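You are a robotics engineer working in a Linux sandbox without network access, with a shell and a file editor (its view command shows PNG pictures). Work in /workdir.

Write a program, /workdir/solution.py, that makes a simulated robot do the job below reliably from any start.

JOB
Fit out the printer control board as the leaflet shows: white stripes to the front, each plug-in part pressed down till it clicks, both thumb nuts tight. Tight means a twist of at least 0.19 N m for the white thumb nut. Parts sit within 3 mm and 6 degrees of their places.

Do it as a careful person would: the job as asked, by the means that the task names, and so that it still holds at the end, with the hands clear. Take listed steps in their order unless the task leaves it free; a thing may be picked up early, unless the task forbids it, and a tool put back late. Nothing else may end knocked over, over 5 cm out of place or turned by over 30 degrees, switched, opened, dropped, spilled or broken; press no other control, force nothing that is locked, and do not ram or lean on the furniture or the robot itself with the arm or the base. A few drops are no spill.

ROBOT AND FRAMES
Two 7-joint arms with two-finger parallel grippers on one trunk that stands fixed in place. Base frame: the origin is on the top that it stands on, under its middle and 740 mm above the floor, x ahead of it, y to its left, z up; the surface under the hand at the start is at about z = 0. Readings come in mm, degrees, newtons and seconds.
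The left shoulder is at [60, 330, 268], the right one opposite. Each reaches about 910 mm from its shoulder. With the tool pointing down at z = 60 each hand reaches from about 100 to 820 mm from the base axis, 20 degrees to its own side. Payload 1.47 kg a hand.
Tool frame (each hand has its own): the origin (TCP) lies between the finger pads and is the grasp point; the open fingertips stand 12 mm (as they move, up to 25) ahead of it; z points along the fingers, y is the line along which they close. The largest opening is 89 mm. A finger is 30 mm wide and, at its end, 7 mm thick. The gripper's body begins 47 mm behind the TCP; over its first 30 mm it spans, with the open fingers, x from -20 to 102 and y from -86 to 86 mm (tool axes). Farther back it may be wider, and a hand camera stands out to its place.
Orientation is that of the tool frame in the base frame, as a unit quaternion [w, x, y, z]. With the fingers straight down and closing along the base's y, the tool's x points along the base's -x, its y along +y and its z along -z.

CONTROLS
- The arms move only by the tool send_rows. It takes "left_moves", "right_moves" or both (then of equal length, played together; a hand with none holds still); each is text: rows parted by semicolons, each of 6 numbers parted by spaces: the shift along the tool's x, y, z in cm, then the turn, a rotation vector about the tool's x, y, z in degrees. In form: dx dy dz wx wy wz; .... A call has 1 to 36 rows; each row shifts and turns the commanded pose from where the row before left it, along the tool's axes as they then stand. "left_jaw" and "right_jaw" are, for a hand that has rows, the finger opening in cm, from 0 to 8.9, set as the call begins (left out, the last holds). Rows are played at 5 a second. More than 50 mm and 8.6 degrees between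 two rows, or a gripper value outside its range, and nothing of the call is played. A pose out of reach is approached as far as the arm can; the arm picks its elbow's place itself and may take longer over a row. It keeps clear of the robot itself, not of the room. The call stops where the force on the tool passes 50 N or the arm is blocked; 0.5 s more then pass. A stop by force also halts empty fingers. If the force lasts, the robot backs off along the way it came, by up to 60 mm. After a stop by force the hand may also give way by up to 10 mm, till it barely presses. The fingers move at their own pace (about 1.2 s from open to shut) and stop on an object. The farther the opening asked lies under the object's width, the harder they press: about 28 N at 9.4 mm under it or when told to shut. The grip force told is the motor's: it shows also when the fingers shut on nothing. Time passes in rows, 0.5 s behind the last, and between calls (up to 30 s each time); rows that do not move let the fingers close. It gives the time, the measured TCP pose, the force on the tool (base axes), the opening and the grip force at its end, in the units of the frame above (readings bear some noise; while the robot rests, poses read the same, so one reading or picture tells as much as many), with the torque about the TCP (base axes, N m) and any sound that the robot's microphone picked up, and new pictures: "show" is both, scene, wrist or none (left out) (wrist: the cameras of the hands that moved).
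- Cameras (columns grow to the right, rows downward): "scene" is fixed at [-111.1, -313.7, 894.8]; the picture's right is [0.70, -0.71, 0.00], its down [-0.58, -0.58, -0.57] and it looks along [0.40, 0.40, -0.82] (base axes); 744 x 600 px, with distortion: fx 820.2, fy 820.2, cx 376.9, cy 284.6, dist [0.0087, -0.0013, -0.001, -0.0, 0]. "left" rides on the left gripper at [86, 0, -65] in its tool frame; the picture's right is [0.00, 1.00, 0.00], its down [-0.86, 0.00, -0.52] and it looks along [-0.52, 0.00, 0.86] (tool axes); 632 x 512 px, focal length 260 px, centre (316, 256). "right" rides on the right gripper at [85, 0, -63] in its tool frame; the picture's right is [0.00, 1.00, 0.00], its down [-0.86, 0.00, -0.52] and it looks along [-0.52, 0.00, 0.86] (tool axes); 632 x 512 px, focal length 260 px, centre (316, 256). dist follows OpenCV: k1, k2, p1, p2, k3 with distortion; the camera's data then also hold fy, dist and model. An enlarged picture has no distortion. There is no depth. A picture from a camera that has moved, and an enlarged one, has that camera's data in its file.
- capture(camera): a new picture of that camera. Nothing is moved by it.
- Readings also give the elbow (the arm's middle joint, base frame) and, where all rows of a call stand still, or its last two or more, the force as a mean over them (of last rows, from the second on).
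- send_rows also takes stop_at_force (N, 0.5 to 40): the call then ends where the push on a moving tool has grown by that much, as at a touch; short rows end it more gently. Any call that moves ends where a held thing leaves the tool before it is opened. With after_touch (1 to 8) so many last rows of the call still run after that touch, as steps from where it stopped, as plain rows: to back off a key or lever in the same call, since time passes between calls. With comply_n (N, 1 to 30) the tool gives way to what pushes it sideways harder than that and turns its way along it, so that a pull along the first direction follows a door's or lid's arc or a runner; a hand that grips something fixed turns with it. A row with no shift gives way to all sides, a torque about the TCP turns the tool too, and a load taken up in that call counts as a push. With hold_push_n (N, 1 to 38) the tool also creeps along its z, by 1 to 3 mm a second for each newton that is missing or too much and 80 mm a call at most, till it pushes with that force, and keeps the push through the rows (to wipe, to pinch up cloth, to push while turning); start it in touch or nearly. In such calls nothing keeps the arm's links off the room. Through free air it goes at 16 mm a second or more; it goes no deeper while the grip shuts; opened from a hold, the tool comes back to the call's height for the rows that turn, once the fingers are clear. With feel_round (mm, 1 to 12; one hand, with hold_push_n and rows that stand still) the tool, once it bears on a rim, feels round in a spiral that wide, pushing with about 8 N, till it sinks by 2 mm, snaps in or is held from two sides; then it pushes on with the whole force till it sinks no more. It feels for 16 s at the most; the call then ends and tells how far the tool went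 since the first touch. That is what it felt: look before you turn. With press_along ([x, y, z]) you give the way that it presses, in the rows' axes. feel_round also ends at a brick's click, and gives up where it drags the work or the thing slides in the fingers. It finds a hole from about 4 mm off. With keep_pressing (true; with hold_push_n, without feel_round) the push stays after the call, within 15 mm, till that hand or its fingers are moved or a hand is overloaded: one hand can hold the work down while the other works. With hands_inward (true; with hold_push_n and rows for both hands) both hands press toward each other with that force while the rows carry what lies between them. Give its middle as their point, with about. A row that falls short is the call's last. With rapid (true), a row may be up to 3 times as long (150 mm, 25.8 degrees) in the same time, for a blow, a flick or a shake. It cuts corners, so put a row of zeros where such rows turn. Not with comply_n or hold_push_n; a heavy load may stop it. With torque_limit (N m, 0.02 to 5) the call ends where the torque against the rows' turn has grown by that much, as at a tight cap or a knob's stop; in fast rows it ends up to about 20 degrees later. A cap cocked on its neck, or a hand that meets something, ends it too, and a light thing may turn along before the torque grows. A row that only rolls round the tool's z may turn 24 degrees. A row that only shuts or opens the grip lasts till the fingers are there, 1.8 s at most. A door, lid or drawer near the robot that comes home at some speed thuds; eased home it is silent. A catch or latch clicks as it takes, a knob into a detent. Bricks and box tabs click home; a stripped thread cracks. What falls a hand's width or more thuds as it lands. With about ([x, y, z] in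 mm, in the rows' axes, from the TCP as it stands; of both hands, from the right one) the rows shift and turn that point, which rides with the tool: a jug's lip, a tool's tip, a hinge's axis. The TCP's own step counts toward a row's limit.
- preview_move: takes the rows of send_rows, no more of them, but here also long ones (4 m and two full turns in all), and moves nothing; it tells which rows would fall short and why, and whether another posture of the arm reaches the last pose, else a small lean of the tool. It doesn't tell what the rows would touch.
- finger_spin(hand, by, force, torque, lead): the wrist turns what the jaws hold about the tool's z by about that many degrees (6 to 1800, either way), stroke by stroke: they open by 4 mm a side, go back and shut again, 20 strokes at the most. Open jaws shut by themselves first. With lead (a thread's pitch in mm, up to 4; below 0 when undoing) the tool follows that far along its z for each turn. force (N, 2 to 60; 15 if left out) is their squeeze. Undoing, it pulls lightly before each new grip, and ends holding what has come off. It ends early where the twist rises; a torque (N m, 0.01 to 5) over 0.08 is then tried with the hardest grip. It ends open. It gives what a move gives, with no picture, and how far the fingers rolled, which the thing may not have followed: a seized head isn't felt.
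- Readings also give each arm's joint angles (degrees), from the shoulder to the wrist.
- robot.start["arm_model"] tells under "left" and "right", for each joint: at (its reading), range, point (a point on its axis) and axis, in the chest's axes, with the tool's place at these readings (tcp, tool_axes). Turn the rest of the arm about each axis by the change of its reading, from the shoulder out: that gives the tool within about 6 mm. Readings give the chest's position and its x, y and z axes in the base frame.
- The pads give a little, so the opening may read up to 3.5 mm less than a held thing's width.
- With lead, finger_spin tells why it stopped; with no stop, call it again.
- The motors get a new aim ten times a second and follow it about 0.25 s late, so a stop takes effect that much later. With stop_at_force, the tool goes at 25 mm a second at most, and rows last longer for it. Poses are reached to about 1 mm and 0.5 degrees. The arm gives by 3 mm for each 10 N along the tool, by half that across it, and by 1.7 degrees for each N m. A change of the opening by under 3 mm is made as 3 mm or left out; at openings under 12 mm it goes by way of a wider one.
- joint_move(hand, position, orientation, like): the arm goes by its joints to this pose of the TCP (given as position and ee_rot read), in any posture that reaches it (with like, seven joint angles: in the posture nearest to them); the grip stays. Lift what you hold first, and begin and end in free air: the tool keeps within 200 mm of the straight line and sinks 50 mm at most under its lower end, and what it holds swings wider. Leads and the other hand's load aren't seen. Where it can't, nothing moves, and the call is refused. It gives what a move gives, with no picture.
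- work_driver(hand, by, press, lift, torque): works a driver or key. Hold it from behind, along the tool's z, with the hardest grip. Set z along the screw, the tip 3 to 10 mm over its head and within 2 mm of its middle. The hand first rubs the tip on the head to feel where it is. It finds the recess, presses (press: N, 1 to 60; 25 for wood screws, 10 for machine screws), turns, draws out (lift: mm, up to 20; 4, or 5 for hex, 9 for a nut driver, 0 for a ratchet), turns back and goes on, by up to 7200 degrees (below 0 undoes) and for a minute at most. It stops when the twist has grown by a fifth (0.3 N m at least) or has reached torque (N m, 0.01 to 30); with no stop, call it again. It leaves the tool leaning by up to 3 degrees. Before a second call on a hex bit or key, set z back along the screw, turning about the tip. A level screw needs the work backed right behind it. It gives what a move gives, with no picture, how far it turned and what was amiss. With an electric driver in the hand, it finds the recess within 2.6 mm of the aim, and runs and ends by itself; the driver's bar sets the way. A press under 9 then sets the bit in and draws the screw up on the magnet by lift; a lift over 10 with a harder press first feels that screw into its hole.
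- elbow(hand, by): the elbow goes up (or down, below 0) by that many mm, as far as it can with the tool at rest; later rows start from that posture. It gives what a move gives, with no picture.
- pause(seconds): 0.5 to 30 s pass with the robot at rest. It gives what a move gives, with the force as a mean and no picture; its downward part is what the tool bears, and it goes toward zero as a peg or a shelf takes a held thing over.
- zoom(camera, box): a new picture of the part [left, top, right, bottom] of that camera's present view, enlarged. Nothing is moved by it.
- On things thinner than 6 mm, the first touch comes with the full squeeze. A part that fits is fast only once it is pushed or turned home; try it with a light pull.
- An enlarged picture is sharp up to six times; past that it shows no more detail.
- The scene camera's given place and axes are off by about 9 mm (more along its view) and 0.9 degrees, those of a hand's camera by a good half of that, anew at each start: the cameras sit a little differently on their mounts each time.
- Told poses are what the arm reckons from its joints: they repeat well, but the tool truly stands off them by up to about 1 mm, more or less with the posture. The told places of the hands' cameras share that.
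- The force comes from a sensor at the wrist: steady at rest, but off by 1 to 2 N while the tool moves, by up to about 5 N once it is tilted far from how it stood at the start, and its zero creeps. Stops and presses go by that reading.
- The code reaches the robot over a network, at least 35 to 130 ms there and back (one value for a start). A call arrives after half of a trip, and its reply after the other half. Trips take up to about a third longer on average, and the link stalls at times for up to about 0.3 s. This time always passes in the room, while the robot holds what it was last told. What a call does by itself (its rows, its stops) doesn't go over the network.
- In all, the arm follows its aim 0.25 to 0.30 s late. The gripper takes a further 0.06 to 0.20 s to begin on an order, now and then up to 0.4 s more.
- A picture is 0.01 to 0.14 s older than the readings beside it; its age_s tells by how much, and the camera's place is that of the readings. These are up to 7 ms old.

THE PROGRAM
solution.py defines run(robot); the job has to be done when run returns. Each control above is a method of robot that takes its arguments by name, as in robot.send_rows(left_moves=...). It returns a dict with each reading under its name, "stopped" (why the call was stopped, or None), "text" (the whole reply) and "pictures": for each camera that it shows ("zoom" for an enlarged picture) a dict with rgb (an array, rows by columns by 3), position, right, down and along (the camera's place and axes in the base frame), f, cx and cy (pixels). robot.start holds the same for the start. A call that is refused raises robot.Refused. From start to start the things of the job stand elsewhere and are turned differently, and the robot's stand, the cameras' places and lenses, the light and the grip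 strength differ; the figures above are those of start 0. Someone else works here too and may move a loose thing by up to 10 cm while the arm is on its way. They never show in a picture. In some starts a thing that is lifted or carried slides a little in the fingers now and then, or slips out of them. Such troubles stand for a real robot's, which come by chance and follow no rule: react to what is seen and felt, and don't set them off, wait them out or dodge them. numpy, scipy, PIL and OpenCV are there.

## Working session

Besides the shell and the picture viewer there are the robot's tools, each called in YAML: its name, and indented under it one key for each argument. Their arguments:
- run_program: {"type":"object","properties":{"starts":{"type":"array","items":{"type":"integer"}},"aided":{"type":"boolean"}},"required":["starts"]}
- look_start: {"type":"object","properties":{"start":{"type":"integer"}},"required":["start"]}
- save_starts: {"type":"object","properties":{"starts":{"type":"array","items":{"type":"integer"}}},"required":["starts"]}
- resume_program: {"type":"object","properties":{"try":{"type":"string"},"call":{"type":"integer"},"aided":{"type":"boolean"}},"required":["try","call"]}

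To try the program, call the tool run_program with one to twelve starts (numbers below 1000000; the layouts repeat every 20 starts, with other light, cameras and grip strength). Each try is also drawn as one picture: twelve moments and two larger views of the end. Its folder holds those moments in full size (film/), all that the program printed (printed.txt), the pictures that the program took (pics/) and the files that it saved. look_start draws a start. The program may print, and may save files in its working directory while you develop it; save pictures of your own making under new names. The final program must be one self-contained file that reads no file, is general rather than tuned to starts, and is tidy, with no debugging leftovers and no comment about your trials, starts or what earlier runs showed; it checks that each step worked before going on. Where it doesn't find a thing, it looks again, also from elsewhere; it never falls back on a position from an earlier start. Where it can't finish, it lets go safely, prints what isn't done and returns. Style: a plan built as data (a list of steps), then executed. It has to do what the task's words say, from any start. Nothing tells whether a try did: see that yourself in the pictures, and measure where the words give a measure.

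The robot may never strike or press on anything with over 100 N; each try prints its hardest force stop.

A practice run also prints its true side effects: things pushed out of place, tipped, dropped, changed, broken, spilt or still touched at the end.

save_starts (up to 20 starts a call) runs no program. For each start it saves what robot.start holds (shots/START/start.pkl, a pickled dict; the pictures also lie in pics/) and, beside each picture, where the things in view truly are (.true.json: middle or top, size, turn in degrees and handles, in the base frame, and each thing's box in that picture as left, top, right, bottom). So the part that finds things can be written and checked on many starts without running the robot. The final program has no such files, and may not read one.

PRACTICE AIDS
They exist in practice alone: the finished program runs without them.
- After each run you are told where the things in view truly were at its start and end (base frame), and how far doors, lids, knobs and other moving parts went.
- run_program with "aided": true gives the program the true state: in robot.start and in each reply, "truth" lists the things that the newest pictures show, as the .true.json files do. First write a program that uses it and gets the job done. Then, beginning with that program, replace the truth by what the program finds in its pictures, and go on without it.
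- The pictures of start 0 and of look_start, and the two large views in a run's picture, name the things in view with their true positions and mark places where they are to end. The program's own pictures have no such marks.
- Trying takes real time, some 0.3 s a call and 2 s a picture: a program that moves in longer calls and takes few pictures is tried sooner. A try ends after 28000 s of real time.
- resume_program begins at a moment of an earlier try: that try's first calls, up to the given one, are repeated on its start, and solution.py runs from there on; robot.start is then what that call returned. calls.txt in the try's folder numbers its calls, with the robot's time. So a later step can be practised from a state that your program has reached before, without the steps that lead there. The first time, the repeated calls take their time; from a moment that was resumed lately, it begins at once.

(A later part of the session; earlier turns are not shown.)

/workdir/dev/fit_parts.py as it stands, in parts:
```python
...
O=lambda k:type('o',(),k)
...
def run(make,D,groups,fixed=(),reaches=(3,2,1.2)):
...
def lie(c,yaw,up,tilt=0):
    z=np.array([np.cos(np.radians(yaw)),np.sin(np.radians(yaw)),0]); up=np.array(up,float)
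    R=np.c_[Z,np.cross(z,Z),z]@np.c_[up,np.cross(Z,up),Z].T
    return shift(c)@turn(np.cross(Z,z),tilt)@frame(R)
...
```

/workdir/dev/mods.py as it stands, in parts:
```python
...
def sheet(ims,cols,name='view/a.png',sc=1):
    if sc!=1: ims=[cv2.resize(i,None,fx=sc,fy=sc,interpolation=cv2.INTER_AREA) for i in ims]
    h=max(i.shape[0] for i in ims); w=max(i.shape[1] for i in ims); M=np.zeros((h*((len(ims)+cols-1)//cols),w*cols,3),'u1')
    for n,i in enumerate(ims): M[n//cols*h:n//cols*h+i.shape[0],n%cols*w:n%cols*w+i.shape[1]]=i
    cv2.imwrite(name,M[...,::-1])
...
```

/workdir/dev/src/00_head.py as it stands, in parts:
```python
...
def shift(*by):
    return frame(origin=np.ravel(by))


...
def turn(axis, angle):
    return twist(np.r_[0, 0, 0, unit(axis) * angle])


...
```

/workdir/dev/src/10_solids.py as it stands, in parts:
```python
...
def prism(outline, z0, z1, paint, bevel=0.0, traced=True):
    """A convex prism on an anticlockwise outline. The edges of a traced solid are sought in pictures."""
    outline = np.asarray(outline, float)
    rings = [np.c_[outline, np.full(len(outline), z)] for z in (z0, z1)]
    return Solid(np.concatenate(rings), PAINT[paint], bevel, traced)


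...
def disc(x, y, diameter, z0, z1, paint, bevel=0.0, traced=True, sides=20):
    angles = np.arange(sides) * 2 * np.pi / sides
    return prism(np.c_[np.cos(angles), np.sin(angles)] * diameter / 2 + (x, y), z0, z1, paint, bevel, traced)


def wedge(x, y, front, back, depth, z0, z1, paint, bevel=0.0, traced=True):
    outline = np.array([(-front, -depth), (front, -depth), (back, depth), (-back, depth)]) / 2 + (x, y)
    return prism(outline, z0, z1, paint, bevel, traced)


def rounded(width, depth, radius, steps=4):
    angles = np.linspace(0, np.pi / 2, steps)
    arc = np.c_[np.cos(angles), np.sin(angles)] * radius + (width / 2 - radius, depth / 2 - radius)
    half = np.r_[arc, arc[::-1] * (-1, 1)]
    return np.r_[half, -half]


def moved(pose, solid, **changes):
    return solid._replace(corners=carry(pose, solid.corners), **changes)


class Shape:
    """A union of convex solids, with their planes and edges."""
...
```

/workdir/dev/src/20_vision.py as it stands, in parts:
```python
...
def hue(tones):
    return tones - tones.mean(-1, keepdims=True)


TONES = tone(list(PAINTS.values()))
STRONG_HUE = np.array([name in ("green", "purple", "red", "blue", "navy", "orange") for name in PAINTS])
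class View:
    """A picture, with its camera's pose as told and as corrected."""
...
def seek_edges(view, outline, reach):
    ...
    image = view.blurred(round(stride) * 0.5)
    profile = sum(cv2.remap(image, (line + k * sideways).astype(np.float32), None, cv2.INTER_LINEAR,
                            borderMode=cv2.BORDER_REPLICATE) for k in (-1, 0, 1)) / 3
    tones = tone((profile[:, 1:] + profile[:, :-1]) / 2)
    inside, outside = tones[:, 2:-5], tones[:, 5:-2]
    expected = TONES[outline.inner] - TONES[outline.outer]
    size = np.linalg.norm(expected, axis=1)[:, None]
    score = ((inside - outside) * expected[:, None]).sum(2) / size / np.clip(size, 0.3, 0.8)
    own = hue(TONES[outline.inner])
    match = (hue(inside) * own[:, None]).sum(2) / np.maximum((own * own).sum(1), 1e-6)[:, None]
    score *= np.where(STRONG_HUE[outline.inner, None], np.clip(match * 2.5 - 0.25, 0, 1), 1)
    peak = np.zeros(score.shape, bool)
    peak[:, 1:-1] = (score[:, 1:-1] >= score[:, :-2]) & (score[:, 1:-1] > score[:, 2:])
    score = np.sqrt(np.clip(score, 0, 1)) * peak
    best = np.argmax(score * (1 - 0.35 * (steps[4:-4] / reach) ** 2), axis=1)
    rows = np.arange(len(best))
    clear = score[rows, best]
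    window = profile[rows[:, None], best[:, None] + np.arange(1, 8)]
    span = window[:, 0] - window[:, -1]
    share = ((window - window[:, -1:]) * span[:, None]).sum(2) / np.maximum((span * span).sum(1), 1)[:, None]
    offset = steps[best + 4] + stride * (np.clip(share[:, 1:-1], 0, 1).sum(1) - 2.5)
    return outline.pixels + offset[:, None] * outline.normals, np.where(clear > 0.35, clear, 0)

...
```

View /workdir/view/a.png

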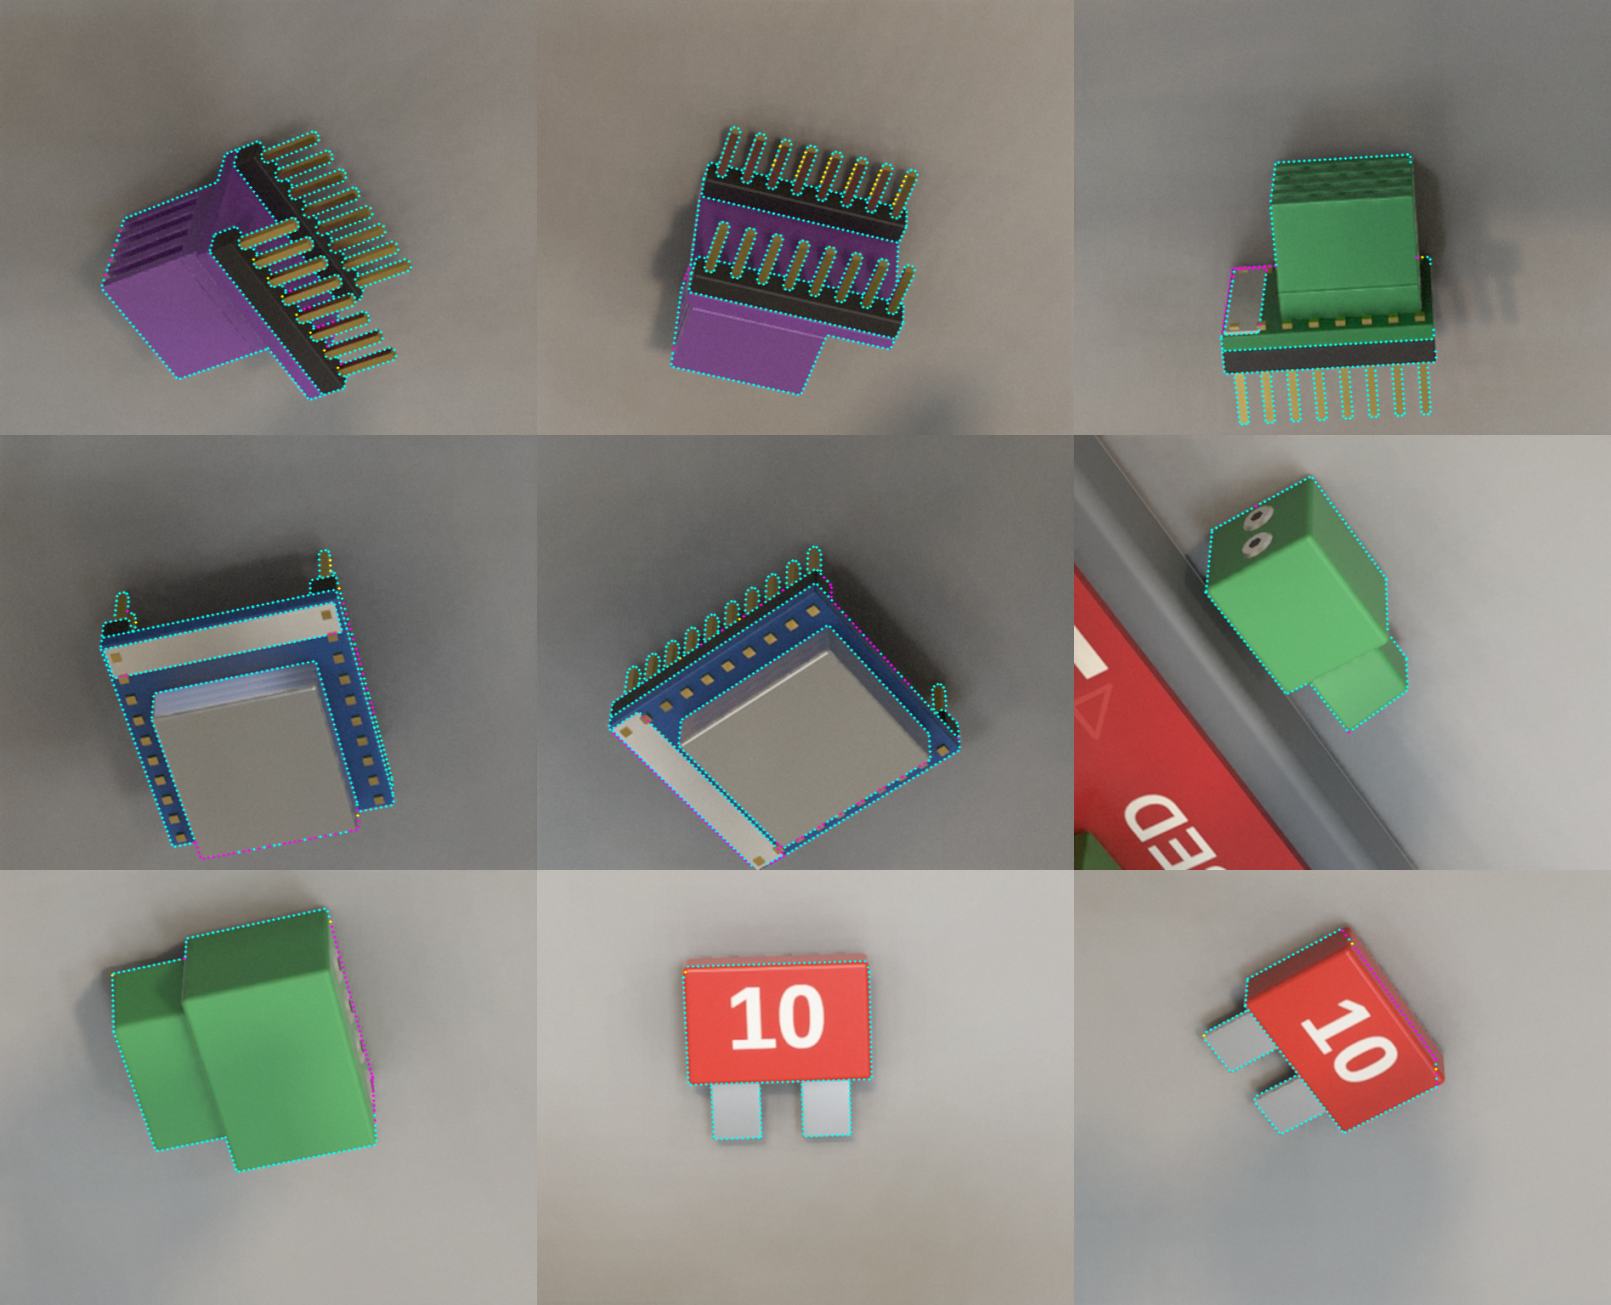

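```bash
cd /workdir; python3 - <<'E'
s=open('dev/src/20_vision.py').read()
old=s[s.index("    own = hue(TONES[outline.inner])"):s.index("    peak = np.zeros")]
new='''    own = hue(TONES[outline.inner])
    own = own / np.maximum((own * own).sum(1, keepdims=True), 1e-6)
    within, beyond = ((hue(side) * own[:, None]).sum(2) for side in (inside, outside))
    beyond -= np.maximum((hue(TONES[outline.outer]) * own).sum(1), 0)[:, None]
    fitting = np.clip(within * 4 - 0.4, 0, 1) * np.clip(1.6 - beyond * 3, 0.1, 1)
    score = np.minimum(score, 1) * np.where(STRONG_HUE[outline.inner, None], fitting, 1)
'''
open('dev/src/20_vision.py','w').write(s.replace(old,new))
E
cat > dev/fit_parts2.py <<'E'
import sys; sys.path.insert(0,'dev')
import fit_parts as fp
from fit_parts import *
def fuse(**k):
    g=O(k); return Shape([box(0,0,g.w,g.d,g.z1,g.z2,'red',g.bev)]+[box(s*g.bx,0,g.bw,g.bd,0,g.z1,'steel') for s in (-1,1)])
G=run(fuse,dict(w=19,d=5.1,z1=6.5,z2=19,bev=.5,bx=4.7,bw=5.1,bd=.8),[((15,16,17),lie([232,-41,3],182,-Y))])
def term(**k):
    g=O(k); return Shape([box(0,0,g.w,g.d,g.z1,g.z2,'green',g.bev),wedge(0,g.py,g.f,g.b,g.pd,0,g.z1,'green',g.pb)])
F=run(term,dict(w=22,d=12,z1=8,z2=23,bev=.5,py=0,f=20,b=16,pd=8,pb=.4),[((18,19,20),lie([350,-211,6],164,Y))],fixed=('py',))
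P4=pickle.load(open('runs/004_start0/pics.pkl','rb'))[33:]
n=len(V); V+= [View(p,CR) for p in P4]
def bridge(**k):
    g=O(k); return Shape([prism(rounded(g.w,g.d,g.r),0,g.t,'orange',.3)]+[prism(rounded(g.fw,g.fw,g.fr)+(s*g.fx,0),g.t,g.h,'black',.3) for s in (-1,1)]+[disc(s*g.hx,0,g.hd,g.t,g.t+.02,'table',sides=12) for s in (-1,1)])
B=run(bridge,dict(w=202,d=44,r=10,t=5,fw=40,fr=3,fx=24,h=15,hx=90,hd=7),[(range(n,n+4),shift(482,-112,8)@turn(Z,99))],reaches=(5,3,2,1))
def nut(**k):
    g=O(k); S=[disc(0,0,g.cd,0,g.z1,'white'),disc(0,0,g.rd,g.z1,g.z2,'white',traced=False,sides=12),disc(0,0,g.bd,g.z2,g.z3,'gold',sides=16),disc(0,0,g.hd,g.z3,g.z3+.02,'black',sides=12)]
    for i in range(12): S.append(moved(turn(Z,30*i),prism([(g.r0,-g.w0),(g.r1,-g.w1),(g.r1,g.w1),(g.r0,g.w0)],g.z1,g.z2,'white')))
    return Shape(S)
N=run(nut,dict(cd=18,z1=4,z2=15,z3=15.3,rd=24,bd=10,hd=6.4,r0=11.6,r1=13.4,w0=2.4,w1=.5),[((21,22,23,n+4,n+5),shift(372,-80,8)@turn(Z,-63))],fixed=('rd','r0'))
sheet([G[0],G[1],F[1],B[0],B[1],B[2],N[0],N[3],N[4]],3,sc=.85)
E
time python3 dev/fit_parts2.py
```

```text
support 0.97 med 0.013
w=19.01(±0.11), d=5.22(±0.14), z1=6.39, z2=18.94(±0.10), bev=0.69(±0.14), bx=4.71, bw=4.98, bd=0.90(±0.11)
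   low -1.14 mid [231.86 -41.95   1.49] up [ 0. -1.  0.]
support 0.91 med 0.013
w=21.98(±0.14), d=12.50(±0.16), z1=8.07(±0.08), z2=23.11(±0.12), bev=0.60(±0.18), f=20.58(±0.20), b=15.68(±0.12), pd=7.99(±0.15), pb=0.70(±0.18)
   low -0.83 mid [ 349.27 -211.52    5.45] up [-0.  1.  0.]
support 0.81 med 0.052
w=202.30(±0.46), d=44.10(±0.11), r=9.69(±0.14), t=4.59(±0.12), fw=39.83(±0.11), fr=2.70(±0.16), fx=24.02(±0.06), h=14.80(±0.12), hx=90.13(±0.22), hd=7.35(±0.13)
   low -0.21 mid [ 482.57 -112.07    7.32] up [ 0. -0.  1.]
   low -0.65 mid [ 482.94 -111.92    6.88] up [ 0. -0.  1.]
support 0.81 med 0.03
cd=17.77(±0.34), z1=4.78(±0.17), z2=14.54(±0.17), z3=14.58(±0.19), bd=10.45, hd=6.71(±0.07), r1=13.81, w0=3.23, w1=0.57
   low -0.62 mid [371.8  -79.93   6.71] up [-0.  0.  1.]
   low -0.44 mid [372.14 -79.42   6.89] up [-0.  0.  1.]
real	0m1.615s
user	0m1.945s
sys	0m0.234s
```

View /workdir/view/a.png

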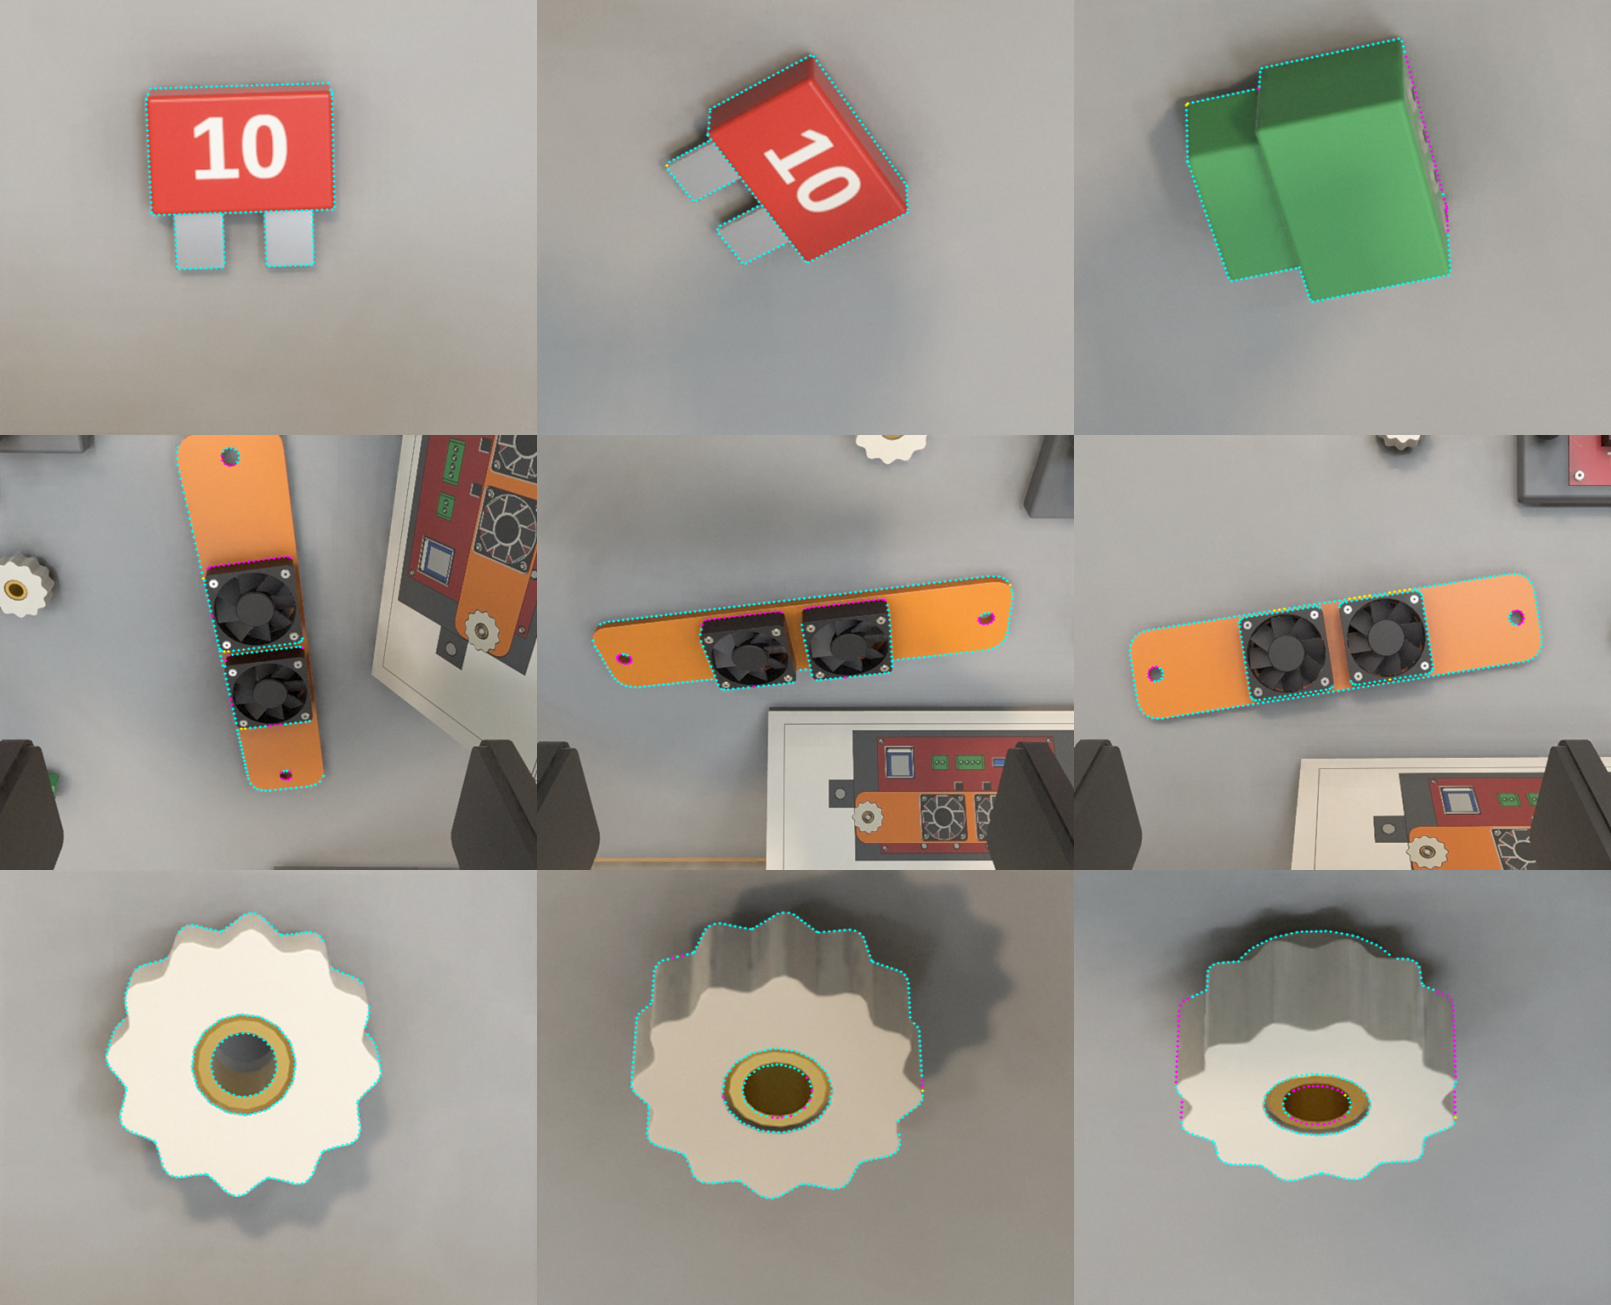

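```bash
cd /workdir && ls -la . dev dev/src runs && cat dev/src/00_head.py dev/src/10_solids.py
```

```text
.:
total 40
drwxr-xr-x  8 agent agent 4096 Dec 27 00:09 .
drwxr-xr-x 22 root  root  4096 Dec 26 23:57 ..
drwxr-xr-x  4 agent agent 4096 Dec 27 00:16 dev
drwxr-xr-x  2 agent agent 4096 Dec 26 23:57 pics
drwxr-xr-x  8 agent agent 4096 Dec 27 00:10 runs
drwxr-xr-x 22 agent agent 4096 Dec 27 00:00 shots
-rw-r--r--  1 agent agent 2832 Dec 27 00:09 solution.py
drwxr-xr-x  3 agent agent 4096 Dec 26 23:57 start0
drwxr-xr-x  2 agent agent 4096 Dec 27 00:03 view

dev:
total 68
drwxr-xr-x 4 agent agent 4096 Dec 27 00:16 .
drwxr-xr-x 8 agent agent 4096 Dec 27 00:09 ..
drwxr-xr-x 2 agent agent 4096 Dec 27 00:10 __pycache__
-rw-r--r-- 1 agent agent 1712 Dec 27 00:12 ba0.npy
-rw-r--r-- 1 agent agent 2815 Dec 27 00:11 ba0.py
-rw-r--r-- 1 agent agent 2087 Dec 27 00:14 board_fit.pkl
-rw-r--r-- 1 agent agent 2249 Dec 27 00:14 fit_board.py
-rw-r--r-- 1 agent agent 3382 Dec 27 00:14 fit_parts.py
-rw-r--r-- 1 agent agent 1635 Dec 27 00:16 fit_parts2.py
-rw-r--r-- 1 agent agent 1408 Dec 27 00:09 kin0.py
-rw-r--r-- 1 agent agent 2528 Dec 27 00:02 lib0.py
-rw-r--r-- 1 agent agent 3061 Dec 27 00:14 mods.py
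-rw-r--r-- 1 agent agent  609 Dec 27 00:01 mont.py
drwxr-xr-x 2 agent agent 4096 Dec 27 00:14 src
-rw-r--r-- 1 agent agent  972 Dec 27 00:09 t1.py
-rw-r--r-- 1 agent agent  451 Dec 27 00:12 t2.py
-rw-r--r-- 1 agent agent  711 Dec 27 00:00 tab.py

dev/src:
total 32
drwxr-xr-x 2 agent agent 4096 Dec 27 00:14 .
drwxr-xr-x 4 agent agent 4096 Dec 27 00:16 ..
-rw-r--r-- 1 agent agent 2394 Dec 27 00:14 00_head.py
-rw-r--r-- 1 agent agent 4811 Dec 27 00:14 10_solids.py
-rw-r--r-- 1 agent agent 9309 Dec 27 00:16 20_vision.py

runs:
total 32
drwxr-xr-x 8 agent agent 4096 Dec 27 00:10 .
drwxr-xr-x 8 agent agent 4096 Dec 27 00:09 ..
drwxr-xr-x 4 agent agent 4096 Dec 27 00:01 002_start0
drwxr-xr-x 4 agent agent 4096 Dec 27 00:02 003_start0
drwxr-xr-x 4 agent agent 4096 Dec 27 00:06 004_start0
drwxr-xr-x 4 agent agent 4096 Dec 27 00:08 005_start0
drwxr-xr-x 4 agent agent 4096 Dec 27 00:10 006_start0
drwxr-xr-x 4 agent agent 4096 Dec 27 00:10 006_start3
"""Fits out the printer control board in the order of its leaflet.

Lengths are in mm, angles in degrees, and poses are 4 x 4 matrices. The board and its parts have x to the
right, y to the back and z up, with a part's origin at the middle of its lowest face.
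"""
import itertools
from collections import namedtuple
from dataclasses import dataclass, field

import cv2
import numpy as np
from scipy.spatial.transform import Rotation

HANDS = ("left", "right")
X, Y, Z = np.eye(3)


class Trouble(Exception):
    """A step did not work."""


# ---------------------------------------------------------------- poses

def unit(v):
    v = np.asarray(v, float)
    return v / np.maximum(np.linalg.norm(v, axis=-1, keepdims=True), 1e-12)


def frame(axes=np.eye(3), origin=(0, 0, 0)):
    pose = np.eye(4)
    pose[:3, :3], pose[:3, 3] = axes, origin
    return pose


def shift(*by):
    return frame(origin=np.ravel(by))


def twist(v):
    """A shift v[:3] and a rotation vector v[3:]."""
    return frame(cv2.Rodrigues(np.radians(np.asarray(v[3:], float)))[0], v[:3])


def turn(axis, angle):
    return twist(np.r_[0, 0, 0, unit(axis) * angle])


def inverse(pose):
    return frame(pose[:3, :3].T, -pose[:3, :3].T @ pose[:3, 3])


def carry(pose, points):
    return np.asarray(points, float) @ pose[:3, :3].T + pose[:3, 3]


def about(point, move):
    """The same move, with its turn about a point."""
    return shift(point) @ move @ shift(-np.asarray(point, float))


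def difference(a, b):
    """The twist that leads from a to b, in a's axes."""
    step = inverse(a) @ b
    return np.r_[step[:3, 3], Rotation.from_matrix(step[:3, :3]).as_rotvec(degrees=True)]


def apart(a, b):
    step = difference(a, b)
    return np.linalg.norm(step[:3]), np.linalg.norm(step[3:])


def heading(v):
    return np.degrees(np.arctan2(v[1], v[0]))


def angle_between(a, b):
    return np.degrees(np.arccos(np.clip(unit(a) @ unit(b), -1, 1)))


def aligning(a, b):
    """The shortest turn that takes direction a to direction b."""
    axis = np.cross(a, b)
    if np.linalg.norm(axis) < 1e-9:
        axis = np.cross(a, Y if abs(unit(a)[1]) < 0.9 else X)
    return turn(axis, angle_between(a, b))


def tool_frame(along, camera_side, origin=(0, 0, 0)):
    along, side = unit(along), unit(camera_side)
    return frame(np.c_[side, np.cross(along, side), along], origin)


DOWN = tool_frame(-Z, -X)


# ---------------------------------------------------------------- shapes

PAINTS = {
    "green": (50, 145, 65), "purple": (100, 40, 135), "red": (205, 38, 32), "blue": (42, 95, 185),
    "navy": (28, 58, 125), "orange": (215, 105, 30), "gold": (160, 125, 55), "pcb": (145, 35, 40),
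    "black": (28, 28, 28), "slate": (70, 72, 76), "white": (215, 208, 192), "steel": (160, 160, 160),
    "table": (120, 120, 120), "shade": (12, 12, 12),
}
PAINT = {name: index for index, name in enumerate(PAINTS)}

Solid = namedtuple("Solid", "corners paint bevel traced")


def prism(outline, z0, z1, paint, bevel=0.0, traced=True):
    """A convex prism on an anticlockwise outline. The edges of a traced solid are sought in pictures."""
    outline = np.asarray(outline, float)
    rings = [np.c_[outline, np.full(len(outline), z)] for z in (z0, z1)]
    return Solid(np.concatenate(rings), PAINT[paint], bevel, traced)


def box(x, y, width, depth, z0, z1, paint, bevel=0.0, traced=True):
    outline = np.array([(-1, -1), (1, -1), (1, 1), (-1, 1)]) * (width / 2, depth / 2) + (x, y)
    return prism(outline, z0, z1, paint, bevel, traced)


def disc(x, y, diameter, z0, z1, paint, bevel=0.0, traced=True, sides=20):
    angles = np.arange(sides) * 2 * np.pi / sides
    return prism(np.c_[np.cos(angles), np.sin(angles)] * diameter / 2 + (x, y), z0, z1, paint, bevel, traced)


def wedge(x, y, front, back, depth, z0, z1, paint, bevel=0.0, traced=True):
    outline = np.array([(-front, -depth), (front, -depth), (back, depth), (-back, depth)]) / 2 + (x, y)
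    return prism(outline, z0, z1, paint, bevel, traced)


def rounded(width, depth, radius, steps=4):
    angles = np.linspace(0, np.pi / 2, steps)
    arc = np.c_[np.cos(angles), np.sin(angles)] * radius + (width / 2 - radius, depth / 2 - radius)
    half = np.r_[arc, arc[::-1] * (-1, 1)]
    return np.r_[half, -half]


def moved(pose, solid, **changes):
    return solid._replace(corners=carry(pose, solid.corners), **changes)


class Shape:
    """A union of convex solids, with their planes and edges."""

    def __init__(self, solids):
        self.solids = list(solids)
        self.corners = np.concatenate([s.corners for s in self.solids])
        self.low, self.high = self.corners.min(0), self.corners.max(0)
        self.middle = (self.low + self.high) / 2
        self.radius = np.linalg.norm(self.corners - self.middle, axis=1).max()
        self.paints = np.array([s.paint for s in self.solids])
        planes, edges, self.first_planes = [], [], []
        for index, solid in enumerate(self.solids):
            foot, top = np.split(solid.corners, 2)
            count, up = len(foot), unit(top[0] - foot[0])
            sides = unit(np.cross(np.roll(foot, -1, 0) - foot, up))
            ups = np.tile(up, (count, 1))
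            self.first_planes.append(sum(map(len, planes)))
            planes.append(np.c_[np.r_[sides, [up, -up]], np.r_[(sides * foot).sum(1), up @ top[0], -up @ foot[0]]])
            for group in ((foot, np.roll(foot, -1, 0), sides, -ups), (top, np.roll(top, -1, 0), sides, ups),
                          (foot, top, sides, np.roll(sides, 1, 0))):
                edges.append(np.c_[np.hstack(group), np.tile((index, solid.bevel, solid.traced), (count, 1))])
        self.planes, edges = np.concatenate(planes), np.concatenate(edges)
        edges = edges[edges[:, 14] > 0]
        self.start, self.end, self.face, self.other_face = np.split(edges[:, :12], 4, axis=1)
        self.owner, self.bevel = edges[:, 12].astype(int), edges[:, 13]

    def cast(self, eye, rays, grow=0.0):
        """The depth at which each ray enters the shape (inf: never), and the solid it enters."""
        slope = (self.planes[:, :3] @ rays.T).astype(np.float32)
        slope[np.abs(slope) < 1e-9] = 1e-9
        depth = (self.planes[:, 3] + grow - self.planes[:, :3] @ eye).astype(np.float32)[:, None] / slope
        entry = np.maximum.reduceat(np.where(slope < 0, depth, -np.inf), self.first_planes)
        leave = np.minimum.reduceat(np.where(slope > 0, depth, np.inf), self.first_planes)
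        entry[(entry >= leave) | (entry <= 0)] = np.inf
        return entry.min(0), entry.argmin(0)

    def distance(self, points):
        """A lower bound on the distance of each point from the shape; below zero inside."""
        beyond = self.planes[:, :3] @ points.T - self.planes[:, 3:]
        return np.maximum.reduceat(beyond, self.first_planes).min(0)

    def edge_points(self, edges, shares, outward):
        """Points on edges, set on the bevel where its surface faces outward."""
        a, b = self.face[edges], self.other_face[edges]
        sharp = self.start[edges] + shares[:, None] * (self.end - self.start)[edges]
        return sharp + self.bevel[edges, None] * (outward - (a + b) / (1 + (a * b).sum(1))[:, None])
```

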